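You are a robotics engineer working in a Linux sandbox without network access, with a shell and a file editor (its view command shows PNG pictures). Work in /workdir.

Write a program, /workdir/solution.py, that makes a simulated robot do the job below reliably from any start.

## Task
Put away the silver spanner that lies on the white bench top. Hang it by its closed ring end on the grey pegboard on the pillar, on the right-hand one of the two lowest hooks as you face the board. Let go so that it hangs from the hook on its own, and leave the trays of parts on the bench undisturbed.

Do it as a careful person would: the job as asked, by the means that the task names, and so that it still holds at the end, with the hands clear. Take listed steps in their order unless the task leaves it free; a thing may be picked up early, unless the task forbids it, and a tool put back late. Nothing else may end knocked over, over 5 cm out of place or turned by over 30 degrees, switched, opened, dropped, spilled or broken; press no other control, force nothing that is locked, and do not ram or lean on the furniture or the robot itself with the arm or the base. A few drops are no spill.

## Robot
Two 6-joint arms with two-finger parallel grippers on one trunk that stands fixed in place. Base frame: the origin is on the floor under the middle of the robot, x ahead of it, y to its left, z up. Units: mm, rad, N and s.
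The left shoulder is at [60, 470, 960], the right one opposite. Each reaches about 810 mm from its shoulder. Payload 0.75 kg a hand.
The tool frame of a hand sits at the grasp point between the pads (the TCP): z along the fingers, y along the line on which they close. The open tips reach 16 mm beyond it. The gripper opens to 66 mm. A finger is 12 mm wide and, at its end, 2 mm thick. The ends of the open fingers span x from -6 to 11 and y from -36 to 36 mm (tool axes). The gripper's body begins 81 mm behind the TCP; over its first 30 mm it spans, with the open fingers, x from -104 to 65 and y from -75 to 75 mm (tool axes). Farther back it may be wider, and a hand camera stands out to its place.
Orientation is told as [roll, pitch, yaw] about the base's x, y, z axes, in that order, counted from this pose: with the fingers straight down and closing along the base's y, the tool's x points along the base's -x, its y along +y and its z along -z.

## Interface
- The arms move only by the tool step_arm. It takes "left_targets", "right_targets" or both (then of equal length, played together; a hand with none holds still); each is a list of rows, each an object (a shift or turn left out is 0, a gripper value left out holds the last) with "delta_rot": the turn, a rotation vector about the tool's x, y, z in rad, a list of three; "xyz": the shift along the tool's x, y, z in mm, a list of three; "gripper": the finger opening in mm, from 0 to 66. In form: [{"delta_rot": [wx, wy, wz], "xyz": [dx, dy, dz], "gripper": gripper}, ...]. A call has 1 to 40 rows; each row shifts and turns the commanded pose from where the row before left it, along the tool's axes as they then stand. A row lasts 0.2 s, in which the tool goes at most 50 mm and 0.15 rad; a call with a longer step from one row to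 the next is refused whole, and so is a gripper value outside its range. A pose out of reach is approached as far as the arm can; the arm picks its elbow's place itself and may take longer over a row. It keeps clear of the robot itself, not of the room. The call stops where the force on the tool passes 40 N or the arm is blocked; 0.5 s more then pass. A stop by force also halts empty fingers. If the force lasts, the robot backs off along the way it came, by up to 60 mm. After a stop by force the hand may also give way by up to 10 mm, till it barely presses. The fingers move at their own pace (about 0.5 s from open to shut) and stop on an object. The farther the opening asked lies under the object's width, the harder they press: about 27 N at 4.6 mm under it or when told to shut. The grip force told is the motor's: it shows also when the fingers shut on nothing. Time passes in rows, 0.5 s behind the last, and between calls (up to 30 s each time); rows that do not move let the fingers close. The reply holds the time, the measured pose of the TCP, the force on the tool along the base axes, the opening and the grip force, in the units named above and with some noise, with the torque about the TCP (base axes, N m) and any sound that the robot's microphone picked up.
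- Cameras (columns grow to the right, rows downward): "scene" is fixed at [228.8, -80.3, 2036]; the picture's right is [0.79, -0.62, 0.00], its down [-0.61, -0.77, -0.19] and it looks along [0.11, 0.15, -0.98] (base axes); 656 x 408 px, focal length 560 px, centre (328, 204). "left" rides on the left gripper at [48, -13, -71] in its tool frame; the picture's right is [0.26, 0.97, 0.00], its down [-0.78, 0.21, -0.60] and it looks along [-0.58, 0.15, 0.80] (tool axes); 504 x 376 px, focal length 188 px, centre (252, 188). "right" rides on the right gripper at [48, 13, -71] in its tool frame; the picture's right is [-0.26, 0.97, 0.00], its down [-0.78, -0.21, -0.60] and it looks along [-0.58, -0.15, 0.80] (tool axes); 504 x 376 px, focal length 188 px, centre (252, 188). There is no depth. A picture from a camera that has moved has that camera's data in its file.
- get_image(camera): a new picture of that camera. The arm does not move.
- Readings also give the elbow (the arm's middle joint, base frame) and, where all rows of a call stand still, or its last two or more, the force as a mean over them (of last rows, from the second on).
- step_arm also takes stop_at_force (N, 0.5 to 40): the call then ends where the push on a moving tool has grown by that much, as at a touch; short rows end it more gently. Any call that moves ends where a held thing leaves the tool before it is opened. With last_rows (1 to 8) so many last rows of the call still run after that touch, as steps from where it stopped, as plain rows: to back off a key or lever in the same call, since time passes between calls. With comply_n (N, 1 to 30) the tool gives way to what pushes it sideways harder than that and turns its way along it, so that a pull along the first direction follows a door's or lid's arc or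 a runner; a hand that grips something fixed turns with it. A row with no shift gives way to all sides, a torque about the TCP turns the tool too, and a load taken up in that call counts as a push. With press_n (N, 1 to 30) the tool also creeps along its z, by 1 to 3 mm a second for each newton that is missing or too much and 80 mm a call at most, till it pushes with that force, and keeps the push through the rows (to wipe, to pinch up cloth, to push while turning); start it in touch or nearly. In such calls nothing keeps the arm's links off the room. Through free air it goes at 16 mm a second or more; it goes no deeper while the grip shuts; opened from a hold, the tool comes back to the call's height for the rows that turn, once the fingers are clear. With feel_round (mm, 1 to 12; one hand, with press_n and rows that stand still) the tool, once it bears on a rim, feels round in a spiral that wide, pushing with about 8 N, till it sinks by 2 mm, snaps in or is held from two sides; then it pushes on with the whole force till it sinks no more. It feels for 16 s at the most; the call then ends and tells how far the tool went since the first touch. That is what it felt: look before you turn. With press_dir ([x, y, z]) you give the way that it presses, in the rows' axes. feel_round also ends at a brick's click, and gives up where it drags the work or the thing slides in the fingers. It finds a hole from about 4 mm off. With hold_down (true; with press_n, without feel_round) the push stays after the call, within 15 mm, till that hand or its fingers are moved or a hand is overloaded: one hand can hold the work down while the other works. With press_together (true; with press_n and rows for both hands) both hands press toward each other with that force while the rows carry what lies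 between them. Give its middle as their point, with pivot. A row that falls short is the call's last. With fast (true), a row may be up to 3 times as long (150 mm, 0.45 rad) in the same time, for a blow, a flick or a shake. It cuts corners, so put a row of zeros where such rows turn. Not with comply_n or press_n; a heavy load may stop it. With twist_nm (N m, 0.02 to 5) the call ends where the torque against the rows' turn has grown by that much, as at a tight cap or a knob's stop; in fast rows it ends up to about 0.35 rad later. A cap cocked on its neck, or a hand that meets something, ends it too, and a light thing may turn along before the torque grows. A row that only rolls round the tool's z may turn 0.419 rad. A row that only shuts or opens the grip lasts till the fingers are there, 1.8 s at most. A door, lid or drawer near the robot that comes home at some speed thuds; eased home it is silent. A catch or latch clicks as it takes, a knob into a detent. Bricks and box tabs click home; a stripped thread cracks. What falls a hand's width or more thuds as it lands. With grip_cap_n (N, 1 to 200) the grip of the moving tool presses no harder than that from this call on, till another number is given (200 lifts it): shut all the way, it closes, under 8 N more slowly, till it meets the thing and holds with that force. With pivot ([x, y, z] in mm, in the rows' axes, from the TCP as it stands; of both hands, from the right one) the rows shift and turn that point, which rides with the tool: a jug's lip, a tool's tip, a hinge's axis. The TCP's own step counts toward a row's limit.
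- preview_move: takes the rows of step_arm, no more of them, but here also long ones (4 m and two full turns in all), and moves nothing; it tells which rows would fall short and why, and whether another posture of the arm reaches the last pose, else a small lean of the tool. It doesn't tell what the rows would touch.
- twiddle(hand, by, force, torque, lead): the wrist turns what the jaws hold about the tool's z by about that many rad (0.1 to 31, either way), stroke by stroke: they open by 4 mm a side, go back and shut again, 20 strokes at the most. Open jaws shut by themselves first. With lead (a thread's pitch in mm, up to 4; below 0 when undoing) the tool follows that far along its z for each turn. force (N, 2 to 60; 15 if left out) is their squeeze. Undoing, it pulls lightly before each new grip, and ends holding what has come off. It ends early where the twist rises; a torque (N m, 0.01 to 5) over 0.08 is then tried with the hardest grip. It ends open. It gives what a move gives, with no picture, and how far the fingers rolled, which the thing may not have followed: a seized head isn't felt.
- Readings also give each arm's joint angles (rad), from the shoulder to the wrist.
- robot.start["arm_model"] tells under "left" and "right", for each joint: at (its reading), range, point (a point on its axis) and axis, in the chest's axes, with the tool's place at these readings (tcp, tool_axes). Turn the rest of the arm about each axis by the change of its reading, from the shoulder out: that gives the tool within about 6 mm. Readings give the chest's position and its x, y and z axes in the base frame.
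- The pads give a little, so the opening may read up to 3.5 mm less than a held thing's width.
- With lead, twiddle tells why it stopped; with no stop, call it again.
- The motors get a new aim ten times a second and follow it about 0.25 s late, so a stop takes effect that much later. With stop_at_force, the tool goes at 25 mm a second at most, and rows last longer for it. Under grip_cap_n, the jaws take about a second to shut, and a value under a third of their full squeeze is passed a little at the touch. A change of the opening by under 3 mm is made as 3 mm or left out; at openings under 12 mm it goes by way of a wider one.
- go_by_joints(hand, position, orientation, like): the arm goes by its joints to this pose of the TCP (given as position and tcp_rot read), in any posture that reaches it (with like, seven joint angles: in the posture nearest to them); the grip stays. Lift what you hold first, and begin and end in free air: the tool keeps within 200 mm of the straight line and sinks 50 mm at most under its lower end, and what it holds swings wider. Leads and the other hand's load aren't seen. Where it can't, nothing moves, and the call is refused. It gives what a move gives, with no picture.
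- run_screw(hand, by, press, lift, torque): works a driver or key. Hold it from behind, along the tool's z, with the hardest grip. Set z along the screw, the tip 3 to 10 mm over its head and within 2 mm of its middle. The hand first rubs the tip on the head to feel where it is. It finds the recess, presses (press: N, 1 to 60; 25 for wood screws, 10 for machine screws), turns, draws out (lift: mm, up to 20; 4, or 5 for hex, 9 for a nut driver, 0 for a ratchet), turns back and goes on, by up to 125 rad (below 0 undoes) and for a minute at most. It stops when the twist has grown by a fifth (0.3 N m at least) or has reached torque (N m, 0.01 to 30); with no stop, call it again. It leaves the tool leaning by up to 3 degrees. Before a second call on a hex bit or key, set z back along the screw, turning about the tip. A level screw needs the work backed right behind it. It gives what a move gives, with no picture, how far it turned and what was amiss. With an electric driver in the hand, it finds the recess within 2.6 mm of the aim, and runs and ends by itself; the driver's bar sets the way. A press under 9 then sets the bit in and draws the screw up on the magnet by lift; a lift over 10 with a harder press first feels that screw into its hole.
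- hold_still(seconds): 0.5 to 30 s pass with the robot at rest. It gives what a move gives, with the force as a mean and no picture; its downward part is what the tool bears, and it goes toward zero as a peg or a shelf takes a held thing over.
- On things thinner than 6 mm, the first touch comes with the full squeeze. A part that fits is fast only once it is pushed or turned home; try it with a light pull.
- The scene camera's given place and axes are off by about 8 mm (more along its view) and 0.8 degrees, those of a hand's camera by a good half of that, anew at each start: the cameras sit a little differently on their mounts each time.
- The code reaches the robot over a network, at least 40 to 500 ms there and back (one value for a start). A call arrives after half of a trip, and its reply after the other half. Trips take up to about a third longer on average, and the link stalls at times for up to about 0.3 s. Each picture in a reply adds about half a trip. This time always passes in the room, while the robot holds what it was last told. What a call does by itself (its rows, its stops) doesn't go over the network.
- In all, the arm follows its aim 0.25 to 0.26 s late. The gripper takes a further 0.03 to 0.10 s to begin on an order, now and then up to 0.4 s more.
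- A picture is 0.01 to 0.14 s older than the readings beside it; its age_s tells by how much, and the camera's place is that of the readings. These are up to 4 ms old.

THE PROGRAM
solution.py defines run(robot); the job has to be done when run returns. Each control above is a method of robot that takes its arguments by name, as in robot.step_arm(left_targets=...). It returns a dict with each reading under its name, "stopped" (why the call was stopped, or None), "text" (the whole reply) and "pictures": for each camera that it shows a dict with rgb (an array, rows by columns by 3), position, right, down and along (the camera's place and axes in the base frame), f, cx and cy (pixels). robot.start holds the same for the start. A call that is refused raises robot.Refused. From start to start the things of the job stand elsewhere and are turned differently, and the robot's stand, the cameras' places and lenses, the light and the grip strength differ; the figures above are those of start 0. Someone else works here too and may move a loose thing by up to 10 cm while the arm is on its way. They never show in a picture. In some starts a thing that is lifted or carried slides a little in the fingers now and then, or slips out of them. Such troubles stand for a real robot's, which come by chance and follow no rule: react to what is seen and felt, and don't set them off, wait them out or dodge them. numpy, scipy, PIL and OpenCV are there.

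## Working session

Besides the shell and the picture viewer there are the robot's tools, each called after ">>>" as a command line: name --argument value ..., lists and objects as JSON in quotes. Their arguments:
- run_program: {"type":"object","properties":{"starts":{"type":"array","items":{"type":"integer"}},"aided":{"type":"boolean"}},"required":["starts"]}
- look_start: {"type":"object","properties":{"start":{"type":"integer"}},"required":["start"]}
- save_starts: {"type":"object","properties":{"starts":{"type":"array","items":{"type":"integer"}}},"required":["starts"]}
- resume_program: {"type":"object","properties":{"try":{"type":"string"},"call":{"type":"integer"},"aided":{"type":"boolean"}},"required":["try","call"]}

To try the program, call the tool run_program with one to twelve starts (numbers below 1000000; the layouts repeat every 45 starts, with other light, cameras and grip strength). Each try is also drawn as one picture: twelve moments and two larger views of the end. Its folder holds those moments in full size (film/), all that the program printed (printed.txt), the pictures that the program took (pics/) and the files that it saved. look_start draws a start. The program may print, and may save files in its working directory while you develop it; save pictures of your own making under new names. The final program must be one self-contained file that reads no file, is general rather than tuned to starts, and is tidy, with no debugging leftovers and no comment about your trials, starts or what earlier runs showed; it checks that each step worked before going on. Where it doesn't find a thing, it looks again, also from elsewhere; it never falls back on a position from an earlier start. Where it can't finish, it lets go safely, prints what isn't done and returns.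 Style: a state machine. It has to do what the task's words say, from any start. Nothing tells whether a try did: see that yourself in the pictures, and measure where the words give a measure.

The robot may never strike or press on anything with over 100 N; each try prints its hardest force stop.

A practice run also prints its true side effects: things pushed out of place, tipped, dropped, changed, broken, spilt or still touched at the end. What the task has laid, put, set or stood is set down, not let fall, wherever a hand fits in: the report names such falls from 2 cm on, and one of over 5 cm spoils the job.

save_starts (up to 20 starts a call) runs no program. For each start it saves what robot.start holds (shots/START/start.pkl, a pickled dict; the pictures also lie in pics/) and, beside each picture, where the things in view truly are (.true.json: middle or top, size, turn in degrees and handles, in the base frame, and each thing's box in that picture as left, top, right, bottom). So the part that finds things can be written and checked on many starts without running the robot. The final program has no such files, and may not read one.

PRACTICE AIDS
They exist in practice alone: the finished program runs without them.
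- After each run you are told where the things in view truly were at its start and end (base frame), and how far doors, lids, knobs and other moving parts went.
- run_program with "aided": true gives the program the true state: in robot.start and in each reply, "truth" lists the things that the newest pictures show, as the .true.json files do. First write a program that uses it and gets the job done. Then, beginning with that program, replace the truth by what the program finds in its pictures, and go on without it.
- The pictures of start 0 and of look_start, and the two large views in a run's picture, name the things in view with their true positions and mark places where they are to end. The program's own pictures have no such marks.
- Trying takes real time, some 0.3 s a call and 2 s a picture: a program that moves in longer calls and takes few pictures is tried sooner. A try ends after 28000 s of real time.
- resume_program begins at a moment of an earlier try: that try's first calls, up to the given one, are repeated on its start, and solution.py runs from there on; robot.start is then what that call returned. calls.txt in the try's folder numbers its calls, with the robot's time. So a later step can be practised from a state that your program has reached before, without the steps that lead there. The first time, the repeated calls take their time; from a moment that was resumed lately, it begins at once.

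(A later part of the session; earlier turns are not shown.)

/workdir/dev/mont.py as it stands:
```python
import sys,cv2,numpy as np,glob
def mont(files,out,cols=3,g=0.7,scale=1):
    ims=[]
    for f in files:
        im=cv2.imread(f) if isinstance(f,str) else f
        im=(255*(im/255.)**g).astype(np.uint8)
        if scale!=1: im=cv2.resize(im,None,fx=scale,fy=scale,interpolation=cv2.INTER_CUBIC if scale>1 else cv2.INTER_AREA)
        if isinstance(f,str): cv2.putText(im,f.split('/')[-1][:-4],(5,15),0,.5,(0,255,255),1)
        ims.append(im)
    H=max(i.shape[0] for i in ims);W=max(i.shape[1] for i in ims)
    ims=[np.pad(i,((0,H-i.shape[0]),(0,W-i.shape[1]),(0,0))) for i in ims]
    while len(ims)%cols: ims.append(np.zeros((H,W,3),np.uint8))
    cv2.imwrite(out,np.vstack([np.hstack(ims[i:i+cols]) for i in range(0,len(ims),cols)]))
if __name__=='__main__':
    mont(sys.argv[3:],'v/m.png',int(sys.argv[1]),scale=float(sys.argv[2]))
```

View /workdir/v/m.png

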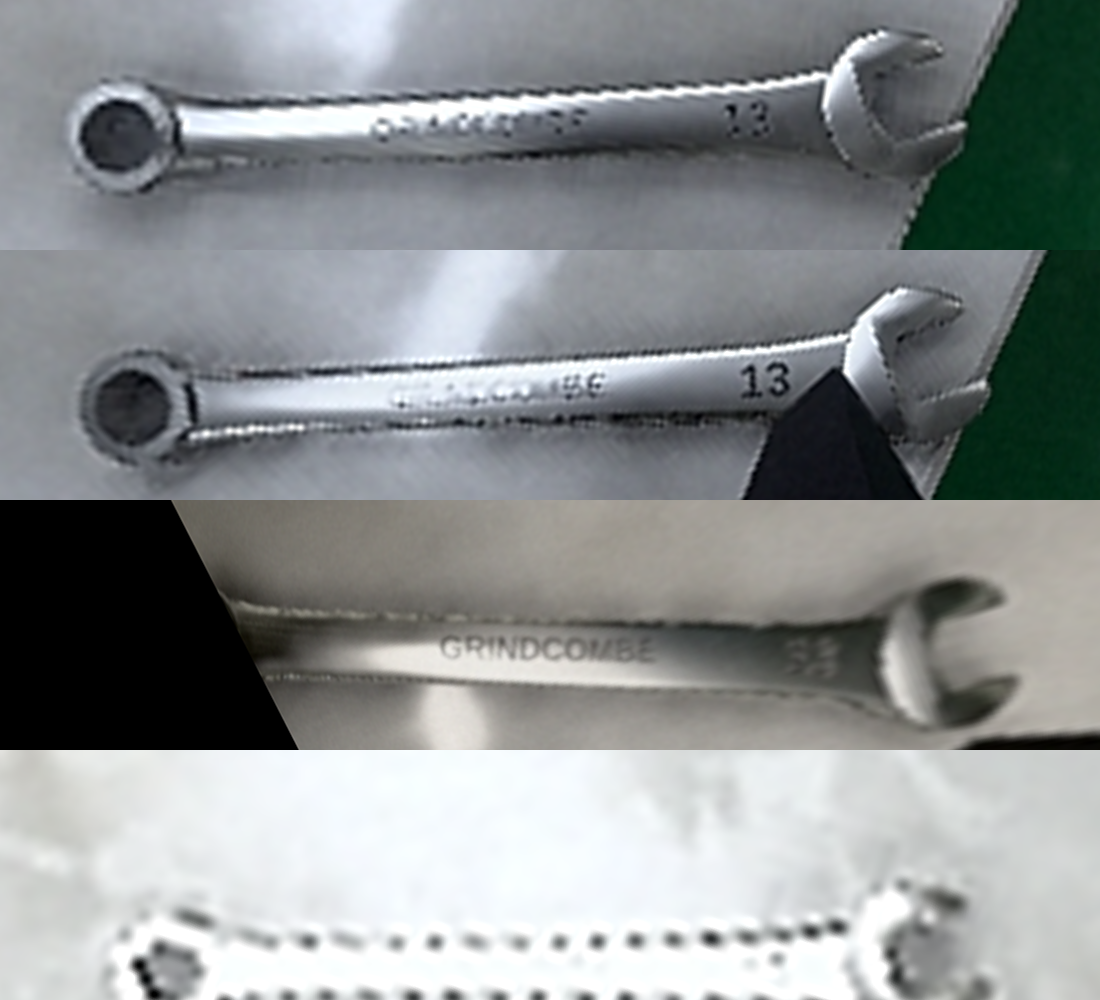

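```bash
mkdir -p /workdir/src; cd /workdir; cat > src/p0_head.py <<'E'
"""Hang the spanner from the bench on the lower right hook of the pegboard.

The right hand picks the spanner up and passes it to the left hand, which holds it so that its
camera looks through the ring. The board's holes tell that camera where the hook is.
Units: mm, rad, N. Rotation matrices hold a frame's axes as columns.
"""
import itertools
import warnings

import cv2
import numpy as np
from scipy import ndimage
from scipy.optimize import least_squares, minimize
from scipy.spatial import cKDTree
from scipy.spatial.transform import Rotation

X, Y, Z = np.eye(3)
DEG = np.pi / 180


# ---------------------------------------------------------------- geometry

def norm(v):
    return float(np.linalg.norm(v))


def unit(v):
    return np.asarray(v, float) / norm(v)


def turn(vector):
    return cv2.Rodrigues(np.asarray(vector, float))[0]


def turn_vector(R):
    return Rotation.from_matrix(R).as_rotvec()


def frame(z, x):
    """Axes with this z, and x as near to the given one as may be."""
    z = unit(z)
    x = unit(x - z * np.dot(x, z))
    return np.column_stack([x, np.cross(z, x), z])


class Pose:
    """A place and axes; `a @ b` chains poses, `a @ points` carries points."""

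    def __init__(self, p, R=np.eye(3)):
        self.p, self.R = np.array(p, float), np.array(R, float)

    def __matmul__(self, other):
        if isinstance(other, Pose):
            return Pose(self.p + self.R @ other.p, self.R @ other.R)
        return self.p + np.asarray(other, float) @ self.R.T

    def inverse(self):
        return Pose(-self.R.T @ self.p, self.R.T)

    def shifted(self, by):
        return Pose(self.p + by, self.R)

    def toward(self, other, share):
        w = turn_vector(self.R.T @ other.R)
        return Pose(self.p + share * (other.p - self.p), self.R @ turn(share * w))

    def angle_to(self, other):
        return norm(turn_vector(self.R.T @ other.R))


FINGERS_DOWN = np.diag([-1.0, 1.0, -1.0])


def from_rpy(rpy):
    return Rotation.from_euler("xyz", rpy).as_matrix() @ FINGERS_DOWN


def to_rpy(R):
    with warnings.catch_warnings():
        warnings.simplefilter("ignore")
        return Rotation.from_matrix(R @ FINGERS_DOWN).as_euler("xyz")


E
cat > src/p1_arm.py <<'E'
# ---------------------------------------------------------------- arms

class Trouble(Exception):
    """A step did not work out."""


class Arm:
    """One arm: its kinematics, and moves that allow for the friction in its joints.

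    A joint comes to rest a little off its command, by an amount that depends on the way it last
    turned. Both amounts are learned from the readings and taken off the following commands.
    """
    MOVING = [0, 1, 3, 4, 5, 6]

    def __init__(self, robot, hand):
        self.robot, self.hand = robot, hand
        model = robot.start["arm_model"][hand]
        point, at = np.array(model["point"]), model["at"]
        self.side = np.sign(model["axis"][0][2])
        self.shoulder = point[1] + robot.start["chest position"]
        self.upper = turn(-Y * at[1]) @ turn(-Z * self.side * at[0]) @ (point[3] - point[1]) * [1, 0, 1]
        self.fore = norm(point[5] - point[3])
        self.reach = norm(model["tcp"] - point[5])
        self.low, self.high = np.array(model["range"])[self.MOVING].T
        self.lag_up = np.array([-4, 0, -3, 0, -5, -5]) / 1000
        self.lag_down = np.array([4, 36, 15, 8, 5, 5]) / 1000
        self.read(robot.start)
        self.command = self.pose
        self.aim = self.q

    def forward(self, q):
        R = turn(Z * self.side * q[0]) @ turn(Y * q[1])
        p = self.shoulder + R @ self.upper
        R = R @ turn(Y * q[2])
        p = p + R[:, 2] * self.fore
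        R = R @ turn(Z * self.side * q[3]) @ turn(Y * q[4]) @ turn(Z * self.side * q[5])
        return Pose(p + R[:, 2] * self.reach, R)

    def inverse(self, pose, like=None):
        """Joint angles for a pose with the wrist nearest to `like`, or None."""
        like = self.q if like is None else like
        w = pose.p - pose.R[:, 2] * self.reach - self.shoulder
        span, upper = norm(w), norm(self.upper)
        bend = (span ** 2 - upper ** 2 - self.fore ** 2) / (2 * upper * self.fore)
        if abs(bend) >= 1:
            return None
        bend, crank = np.arccos(bend), np.arctan2(self.upper[0], self.upper[2])
        swing = np.arctan2(w[1], w[0])
        lift = (np.arctan2(norm(w[:2]), w[2]) - crank
                - np.arctan2(self.fore * np.sin(bend), upper + self.fore * np.cos(bend)))
        W = (turn(Z * swing) @ turn(Y * (lift + bend + crank))).T @ pose.R
        found = []
        for s in (1, -1):
            q = np.array([self.side * swing, lift, bend + crank,
                          self.side * np.arctan2(s * W[1, 2], s * W[0, 2]),
                          s * np.arccos(np.clip(W[2, 2], -1, 1)),
                          self.side * np.arctan2(s * W[2, 1], -s * W[2, 0])])
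            if self.room(q) > 0.04:
                found.append(q)
        return min(found, key=lambda q: norm(q - like), default=None)

    def room(self, q):
        """How far the nearest joint is from its limit."""
        return float(np.minimum(q - self.low, self.high - q).min())

    def read(self, reply):
        hand = self.hand
        self.pose = Pose(reply[hand + "_position"], from_rpy(reply[hand + "_tcp_rot"]))
        self.q = np.array(reply[hand + "_joint angles"])[self.MOVING]
        self.width = reply[hand + "_gripper_width"]
        self.force = np.array(reply[hand + "_ft_force"])

    def send(self, rows):
        for first in range(0, len(rows), 40):
            try:
                reply = self.robot.step_arm(**{self.hand + "_targets": rows[first:first + 40]})
            except self.robot.Refused as why:
                raise Trouble(f"a move of the {self.hand} arm was refused: {why}")
            self.read(reply)
            if reply["stopped"]:
                self.command, self.aim = self.pose, self.q
                raise Trouble(f"the {self.hand} arm stopped: {reply['stopped']}")

    def follow(self, path, learn=True):
        """Run through a list of joint angles, one to a row."""
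        rows, last, lag = [], self.q, self.q - self.aim
        way = np.zeros(6)
        for q, ahead in zip(path, path[1:] + path[-1:]):
            moves = np.abs(ahead - last) > 0.0015
            way = np.where(moves, np.sign(ahead - last), way)
            lag = np.where(moves, np.where(way > 0, self.lag_up, self.lag_down), lag)
            last = np.where(moves, q, last)
            self.aim = np.clip(q - lag, self.low + 0.01, self.high - 0.01)
            goal, begin = self.forward(self.aim), self.command
            parts = int(max(norm(goal.p - begin.p) / 48, begin.angle_to(goal) / 0.145)) + 1
            for part in range(1, parts + 1):
                step = self.command.inverse() @ begin.toward(goal, part / parts)
                rows.append({"xyz": step.p.tolist(), "delta_rot": turn_vector(step.R).tolist()})
                self.command = self.command @ step
        before = self.q
        self.send(rows + [{}])
        if learn:
            miss = np.clip(self.q - path[-1], -0.03, 0.03) * (way != 0)
            moved = np.abs(self.q - before) > 0.02
            self.lag_up += miss * np.where(way > 0, 1, 0.3 * moved)
            self.lag_down += miss * np.where(way < 0, 1, 0.3 * moved)
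            self.lag_up = np.minimum(self.lag_up, self.lag_down)

    @staticmethod
    def eased(rows):
        """Shares of the way for a move that begins and ends gently."""
        rows = int(np.ceil(rows * 1.5)) + 1
        return (1 - np.cos(np.pi * np.arange(1, rows + 1) / rows)) / 2

    def swing(self, goal, speed=35):
        """Go to these joint angles, turning all joints together."""
        way = [self.forward(self.q + (goal - self.q) * s) for s in np.linspace(0, 1, 9)]
        length = sum(max(norm(b.p - a.p), 300 * a.angle_to(b)) for a, b in zip(way, way[1:]))
        length = max(length, 200 * np.abs(goal - self.q).max())
        self.follow([self.q + (goal - self.q) * s for s in self.eased(length / speed)])

    def solve(self, poses):
        path = [self.q]
        for pose in poses:
            q = self.inverse(pose, path[-1])
            if q is None or np.abs(q - path[-1]).max() > 0.7:
                raise Trouble(f"the {self.hand} arm cannot go straight to {pose.p.round()}")
            path.append(q)
        return path[1:]

    def move(self, goal, speed=25, within=None, learn=True):
        """Go straight to a pose; with `within`, correct until the reading is that near to it."""
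        for _ in range(4):
            length = max(norm(goal.p - self.pose.p), 300 * self.pose.angle_to(goal))
            self.follow(self.solve([self.pose.toward(goal, s) for s in self.eased(length / speed)]), learn)
            if within is None or norm(goal.p - self.pose.p) < within:
                break

    def grip(self, width):
        self.send([{"gripper": float(width)}, {}, {}])


E
cat > dev/devlog.py <<'E'
import pickle
np.set_printoptions(linewidth=200,suppress=True,precision=2)
LOG=[]
def keep(tag,**k): LOG.append(dict(tag=tag,**k))
def savelog(): pickle.dump(LOG,open('log.pkl','wb'))
_follow=Arm.follow
def _f(self,path,learn=True):
    _follow(self,path,learn)
    g=self.forward(path[-1])
    print('  mv',self.hand[0],len(path),g.p.round(),'err',(self.pose.p-g.p).round(1),(turn_vector(self.pose.R@g.R.T)/DEG).round(1),'q',self.q.round(2),'lag',((self.q-self.aim)*1000).round(),'F',self.force.round())
Arm.follow=_f
E
cat > dev/ex3.py <<'E'
CAM={'left':(np.array([48.,-13,-71]),np.array([0.257,0.966,0]),np.array([-0.576,0.154,0.803])),
     'right':(np.array([48.,13,-71]),np.array([-0.255,0.967,0]),np.array([-0.576,-0.151,0.803]))}
def plan_grasp(arm,c,u):
    best=None
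    for sg,psi,t,rho in itertools.product((1,-1),range(-45,46,5),range(0,41,5),(-4,0,4)):
        x=turn(Z*psi*DEG)@(sg*u)
        R=frame(-Z,x)@turn(-Y*t*DEG)@turn(X*rho*DEG)
        g=Pose(c-R@np.array([11*min(1,t/10),0,16])*[1,1,1],R)
        q=arm.inverse(g)
        if q is None: continue
        cost=(max(0,1.15-q[2])/0.1)**2+(psi/18)**2+(t/16)**2+(rho/5)**2+(q[5]/1.5)**2
        if best is None or cost<best[0]: best=(cost,g,q,sg,psi,t,rho)
    print('grasp',round(best[0],1),best[2],best[3:])
    return best[1]
def run(robot):
    try: run2(robot)
    except Trouble as e: print('TROUBLE',e)
    savelog()
def run2(robot):
    st=robot.start; L=Arm(robot,'left'); Rr=Arm(robot,'right')
    things={t['name']:t for t in st['truth']}
    hook=np.array(things['bottom right pegboard hook']['top']); sp=things['spanner']
    def pic(arm,tag):
        r=robot.get_image(camera=arm.hand)
        for t in r['truth']: things[t['name']]=t
        keep(tag,hand=arm.hand,pic=r['pictures'][arm.hand],q=arm.q,p=arm.pose.p,R=arm.pose.R,truth=r['truth'],hook=hook,width=arm.width)
        s=things['spanner']; print(tag,s['centre'],s['yaw'],s['tilt'],arm.width)
    c=np.array(sp['centre'])
    def look(c,dist):
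        d=unit((c-Rr.shoulder)*[1,1,0]); best=None
        for t in range(0,60,5):
            z=d*np.sin(t*DEG)-Z*np.cos(t*DEG); R=frame(z,-d); p=c-R@(CAM['right'][0]+dist*unit([-0.25,-.1,1]))
            q=Rr.inverse(Pose(p,R))
            if q is not None and q[2]>1.15: return q
    for dist in (340,210):
        Rr.swing(look(c,dist)); pic(Rr,f'look{dist}'); c=np.array(things['spanner']['centre'])
    a=things['spanner']['yaw']*DEG; u=np.array([np.cos(a),np.sin(a),0])
    g=plan_grasp(Rr,c*[1,1,0]+20*u+800*Z,u)
    Rr.swing(Rr.inverse(g.shifted(Z*60))); Rr.move(g.shifted(Z*60),within=3); pic(Rr,'pre')
    Rr.grip(50)
    Rr.move(g.shifted(Z*20),speed=8,within=2); pic(Rr,'pre20')
    for dz in (10,5,0,-5,-10,-15):
        Rr.move(g.shifted(Z*dz),speed=5,learn=False)
        if Rr.pose.p[2]-g.p[2]-dz>5: break
    pic(Rr,'down')
    Rr.grip(0); pic(Rr,'shut')
    Rr.move(g.shifted(Z*40),speed=8,learn=False); pic(Rr,'up40')
    Rr.move(g.shifted(Z*150-X*50)); pic(Rr,'up150')
    # board views
    L.move(Pose([min(300,hook[0]-150),470,1180],L.pose.R))
    L.swing(L.inverse(Pose(hook+[-200,200,-30],frame(X,Z))))
    for d,yaw,pitch,roll in [((-130,80,-20),0,-25,0),((-100,0,20),0,25,0),((-100,0,0),-30,-10,0),((-100,40,-40),15,-20,0),((-110,40,0),0,0,40),((-110,40,0),0,0,-40),((-100,0,-40),0,-20,0)]:
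        R=turn(Z*yaw*DEG)@turn(Y*pitch*DEG)@frame(X,Z)@turn(Z*roll*DEG)
        L.move(Pose(hook+d,R)); pic(L,'board')
    pic(Rr,'end')
E
cat src/p0_head.py src/p1_arm.py dev/devlog.py dev/ex3.py > solution.py
```

```text
(no output)
```

>>> run_program --starts '[28]' --aided true

```text
start 28: the program crashed; ended at 14 s after 8 calls; force stops 0; side effects: none; picture: runs/006_start28/film.png
truly, at the start (base frame, mm): spanner middle [706.0, -290.0, 804.0], turned 91.0 degrees; bottom right pegboard hook top [429.0, 141.0, 1227.0], turned -90.0 degrees
truly, at the end (base frame, mm): spanner middle [706.0, -290.0, 804.0], turned 91.0 degrees; bottom right pegboard hook top [429.0, 141.0, 1227.0], turned -90.0 degrees; unlocked pin housing middle [811.0, -297.0, 815.0], turned -87.0 degrees; unlocked pin housing middle [810.0, -203.0, 815.0], turned -94.0 degrees; parts tray middle [840.0, -250.0, 808.0], turned -90.0 degrees; unlocked pin housing middle [871.0, -298.0, 815.0], turned -94.0 degrees; unlocked pin housing middle [870.0, -203.0, 815.0], turned -90.0 degrees; unpressed network jack middle [840.0, -443.0, 813.0], turned -94.0 degrees; parts tray middle [840.0, -490.0, 808.0], turned -90.0 degrees; unpressed network jack middle [841.0, -537.0, 813.0], turned -87.0 degrees; arbor press ram middle [1100.0, -300.0, 1039.0], slid to -0.0 (shut 0.0, open 86.0)
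truly, parts that move: arbor press ram slides from 0 (shut) to 86 (open) mm: -0 at the start, -0 to -0 on the way, -0 at the end
  mv r 16 [ 566. -308. 1023.] err [0.7 0.1 6.3] [-0.  -0.8 -0. ] q [ 0.32  0.3   1.33 -0.03  1.06  0.05] lag [-2. -7.  8.  2.  7. -2.] F [-12.  -5.  -1.]
look340 [706.0, -290.0, 804.0] 91.0 1 65.9
  mv r 7 [ 638. -301.  917.] err [ 0.6 -1.6 -2.2] [-0.6  0.6  0.1] q [ 0.29  0.6   1.27 -0.02  0.77  0.02] lag [  4.   1.  -4. -10.  22.   7.] F [-19.  -6.   0.]
look210 [706.0, -290.0, 804.0] 91.0 1 65.9
grasp 15.7 [ 0.21  0.95  1.    0.55  0.61 -0.92] (-1, -45, 40, 4)
  mv r 9 [ 704. -271.  879.] err [ 1.3 -2.2 -0.5] [-0.1 -0.2 -0.6] q [ 0.21  0.86  0.97  0.46  0.72 -0.82] lag [  3.  -1.   1. -17.  12.  13.] F [-25.  -5.   2.]
  mv r 2 [ 704. -271.  879.] err [-0.2 -0.2  0.6] [0.2 0.5 0.1] q [ 0.21  0.87  0.96  0.47  0.74 -0.82] lag [  0.  -0.  -7. -17.  12.  16.] F [-28.  -5.   0.]
pre [706.0, -290.0, 804.0] 91.0 1 65.9
Traceback (most recent call last):
  File "solution.py", line 252, in run
    try: run2(robot)
         ~~~~^^^^^^^
  File "solution.py", line 277, in run2
    Rr.move(g.shifted(Z*20),speed=8,within=2); pic(Rr,'pre20')
    ~~~~~~~^^^^^^^^^^^^^^^^^^^^^^^^^^^^^^^^^^
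  File "solution.py", line 218, in move
    self.follow(self.solve([self.pose.toward(goal, s) for s in self.eased(length / speed)]), learn)
    ~~~~~~~~~~~^^^^^^^^^^^^^^^^^^^^^^^^^^^^^^^^^^^^^^^^^^^^^^^^^^^^^^^^^^^^^^^^^^^^^^^^^^^^^^^^^^^^
  File "solution.py", line 233, in _f
    _follow(self,path,learn)
    ~~~~~~~^^^^^^^^^^^^^^^^^
  File "solution.py", line 181, in follow
    rows.append({"xyz": step.p.tolist(), "delta_rot": turn_vector(step.R).tolist()})
                                                      ~~~~~~~~~~~^^^^^^^^
  File "solution.py", line 36, in turn_vector
    return Rotation.from_matrix(R).as_rotvec()
           ~~~~~~~~~~~~~~~~~~~~^^^
  File "scipy/spatial/transform/_rotation.pyx", line 1143, in scipy.spatial.transform._rotation.Rotation.from_matrix
ValueError: Non-positive determinant (left-handed or null coordinate frame) in rotation matrix 0: [[6.25e+57 1.28e+57 9.00e+57]
 [1.28e+57 2.68e+56 1.85e+57]
 [9.00e+57 1.85e+57 1.30e+58]].
```

```bash
cd /workdir; python3 - <<'E'
s=open('src/p1_arm.py').read()
s=s.replace("""                step = self.command.inverse() @ begin.toward(goal, part / parts)
                rows.append({"xyz": step.p.tolist(), "delta_rot": turn_vector(step.R).tolist()})
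                self.command = self.command @ step
""","""                reached = begin.toward(goal, part / parts)
                step = self.command.inverse() @ reached
                rows.append({"xyz": step.p.tolist(), "delta_rot": turn_vector(step.R).tolist()})
                self.command = reached
""")
open('src/p1_arm.py','w').write(s)
E
cat src/p0_head.py src/p1_arm.py dev/devlog.py dev/ex3.py > solution.py
```

```text
(no output)
```

>>> run_program --starts '[28]' --aided true

```text
start 28: the program ran to its end; ended at 88 s after 43 calls; force stops 0; side effects: none; picture: runs/007_start28/film.png
truly, at the start (base frame, mm): spanner middle [706.0, -290.0, 804.0], turned 91.0 degrees; bottom right pegboard hook top [429.0, 141.0, 1227.0], turned -90.0 degrees
truly, at the end (base frame, mm): spanner middle [702.0, -293.0, 804.0], turned 70.0 degrees; bottom right pegboard hook top [429.0, 141.0, 1227.0], turned -90.0 degrees; unlocked pin housing middle [811.0, -297.0, 815.0], turned -87.0 degrees; unlocked pin housing middle [810.0, -203.0, 815.0], turned -94.0 degrees; parts tray middle [840.0, -250.0, 808.0], turned -90.0 degrees; unlocked pin housing middle [871.0, -298.0, 815.0], turned -94.0 degrees; unlocked pin housing middle [870.0, -203.0, 815.0], turned -90.0 degrees; unpressed network jack middle [840.0, -443.0, 813.0], turned -94.0 degrees; parts tray middle [840.0, -490.0, 808.0], turned -90.0 degrees; unpressed network jack middle [841.0, -537.0, 813.0], turned -87.0 degrees
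truly, parts that move: arbor press ram slides from 0 (shut) to 86 (open) mm: -0 at the start, -0 to -0 on the way, -0 at the end
 814.] err [0.3 1.  4. ] [ 0.1 -0.3  0.2] q [ 0.21  0.96  1.    0.55  0.61 -0.94] lag [-1. -3. -1. -8.  7.  4.] F [-16.  -3.   6.]
  mv r 4 [ 704. -271.  809.] err [3.2 0.8 9.1] [ 0.3 -1.2 -0.2] q [ 0.21  0.96  1.    0.56  0.59 -0.94] lag [ -0.  -8.  -1. -12.   5.   6.] F [-15.  -3.   8.]
down [706.0, -290.0, 804.0] 91.0 1 49.9
shut [702.0, -293.0, 804.0] 70.0 1 0.0
  mv r 9 [ 704. -271.  859.] err [-1.8 -0.4 -9.2] [-0.2  0.6  0.4] q [ 0.21  0.9   0.99  0.5   0.68 -0.87] lag [ -1.  51.   3.   2.   4. -10.] F [-1. -0. -9.]
up40 [702.0, -293.0, 804.0] 70.0 1 0.0
  mv r 9 [ 654. -271.  969.] err [ 0.8  0.7 -2.8] [-0.4  0.   0.3] q [ 0.23  0.58  1.18  0.42  0.78 -0.76] lag [ -1.  46. -12. -10.   4.   3.] F [25.  5. -1.]
up150 [702.0, -293.0, 804.0] 70.0 1 0.0
  mv l 3 [ 279.  470. 1180.] err [-4.1  0.2  7.4] [-0.1 -1.7 -0.1] q [-0.   -0.4   1.53  0.    1.99 -0.  ] lag [-3. 16.  5.  2. -3. -4.] F [ 2. -1. -8.]
  mv l 43 [ 229.  341. 1197.] err [-1.3  1.5  1. ] [ 0.2 -0.5 -0.3] q [ 1.82 -0.78  2.41 -1.56  1.81 -1.51] lag [10.  9. -0. -0. 14. -3.] F [-2. -8.  4.]
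  mv l 10 [ 299.  221. 1207.] err [ 0.6  0.4 -2. ] [ 0.4  0.2 -0.1] q [ 1.34 -0.22  2.3  -2.06  1.59 -1.03] lag [  6.  -7.  11.   0.  -4. -10.] F [-3. 10. -1.]
board [702.0, -293.0, 804.0] 70.0 1 65.9
  mv l 17 [ 329.  141. 1247.] err [-1.1 -0.8 -0.6] [ 0.3 -0.4  0.5] q [ 1.32 -0.03  1.37 -1.1   1.45 -1.89] lag [ 12.  -0.  10. -16.   6.   5.] F [-3. 12. -9.]
board [702.0, -293.0, 804.0] 70.0 1 65.9
  mv l 16 [ 329.  141. 1227.] err [ 2.1 -2.5 -4.6] [ 0.8  1.  -0.1] q [ 1.16 -0.32  2.13 -2.09  0.75 -1.02] lag [ 10.  21.  -5.  15.   4. -22.] F [  4. -13.   2.]
board [702.0, -293.0, 804.0] 70.0 1 65.9
  mv l 16 [ 329.  181. 1187.] err [2.2 2.7 1. ] [-0.   0.3  0.4] q [ 1.31  0.07  1.97 -1.88  1.73 -1.13] lag [ 5. -3.  8. -7. -1. -6.] F [-2. 11.  0.]
board [702.0, -293.0, 804.0] 70.0 1 65.9
  mv l 15 [ 319.  181. 1227.] err [ 0.9  0.6 -1.8] [-0.1 -0.1  0.6] q [ 1.37 -0.2   1.91 -1.6   1.38 -2.13] lag [  4.  25.  11. -12.  10.   5.] F [ 0. -1. -7.]
board [702.0, -293.0, 804.0] 70.0 1 65.9
  mv l 27 [ 319.  181. 1227.] err [-0.1  0.1  1.3] [-1.5  0.4 -0.1] q [ 1.37 -0.21  1.9  -1.59  1.37 -0.73] lag [ 3. 22.  5. -4.  8. -6.] F [ 2. -3. -3.]
board [702.0, -293.0, 804.0] 70.0 1 65.9
  mv l 16 [ 329.  141. 1187.] err [-0.9 -1.6  1.5] [ 1.  -0.7 -0.3] q [ 1.33  0.04  2.01 -2.01  1.53 -1.05] lag [ 4. -0. -0. -3.  0. -3.] F [-1. -1.  5.]
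board [702.0, -293.0, 804.0] 70.0 1 65.9
end [702.0, -293.0, 804.0] 70.0 1 0.0
```

```bash
cd /workdir; sed -n 7,16p runs/007_start28/printed.txt;  python3 dev/mont.py 3 0.8 $(ls runs/007_start28/pics/*right.png | sed -n 2,7p)
```

```text
  mv r 2 [ 704. -271.  879.] err [-0.5  1.3 -0.8] [0.2 0.2 0. ] q [ 0.21  0.87  0.96  0.47  0.73 -0.83] lag [-2.  5. -2. -9.  2.  5.] F [-18.  -3.   1.]
pre [706.0, -290.0, 804.0] 91.0 1 65.9
  mv r 9 [ 704. -271.  839.] err [0.7 1.8 3.3] [0.  0.1 0.1] q [ 0.22  0.92  0.98  0.51  0.66 -0.88] lag [  1.   4. -20. -15.  21.  15.] F [5. 2. 6.]
  mv r 2 [ 704. -271.  839.] err [-0.2  0.  -2.6] [-0.2 -0.4 -0. ] q [ 0.21  0.92  1.01  0.52  0.63 -0.9 ] lag [  2.  38.  -9. -13.   6.   7.] F [25.  6. -4.]
  mv r 2 [ 704. -271.  839.] err [-1.9 -0.9 -3. ] [-0.3  0.4  0.2] q [ 0.21  0.92  1.    0.51  0.65 -0.89] lag [ 1. 39.  4. -6.  5. -1.] F [-7. -1. -7.]
  mv r 2 [ 704. -271.  839.] err [0.6 0.3 1.5] [ 0.3  0.1 -0.3] q [ 0.21  0.92  0.99  0.52  0.66 -0.88] lag [  0.  39.  -2. -15.  14.   7.] F [ 0.  0. -5.]
pre20 [706.0, -290.0, 804.0] 91.0 1 49.9
  mv r 5 [ 704. -271.  829.] err [1.3 0.7 3.3] [ 0.3 -0.3 -0.1] q [ 0.21  0.94  0.99  0.53  0.64 -0.91] lag [ -1.   3. -16. -12.  17.   8.] F [-1. -0.  5.]
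  mv r 4 [ 704. -271.  824.] err [ 2.  -0.1  3.6] [ 0.2 -0.4 -0.3] q [ 0.21  0.94  1.    0.54  0.62 -0.91] lag [ -1.   0. -14. -17.  12.  13.] F [4. 1. 6.]
  mv r 4 [ 704. -271.  819.] err [1.6 0.1 3.8] [ 0.3 -0.7 -0.3] q [ 0.21  0.95  1.01  0.55  0.6  -0.93] lag [-2. -2. -3. -8.  1.  2.] F [6. 2. 5.]
```

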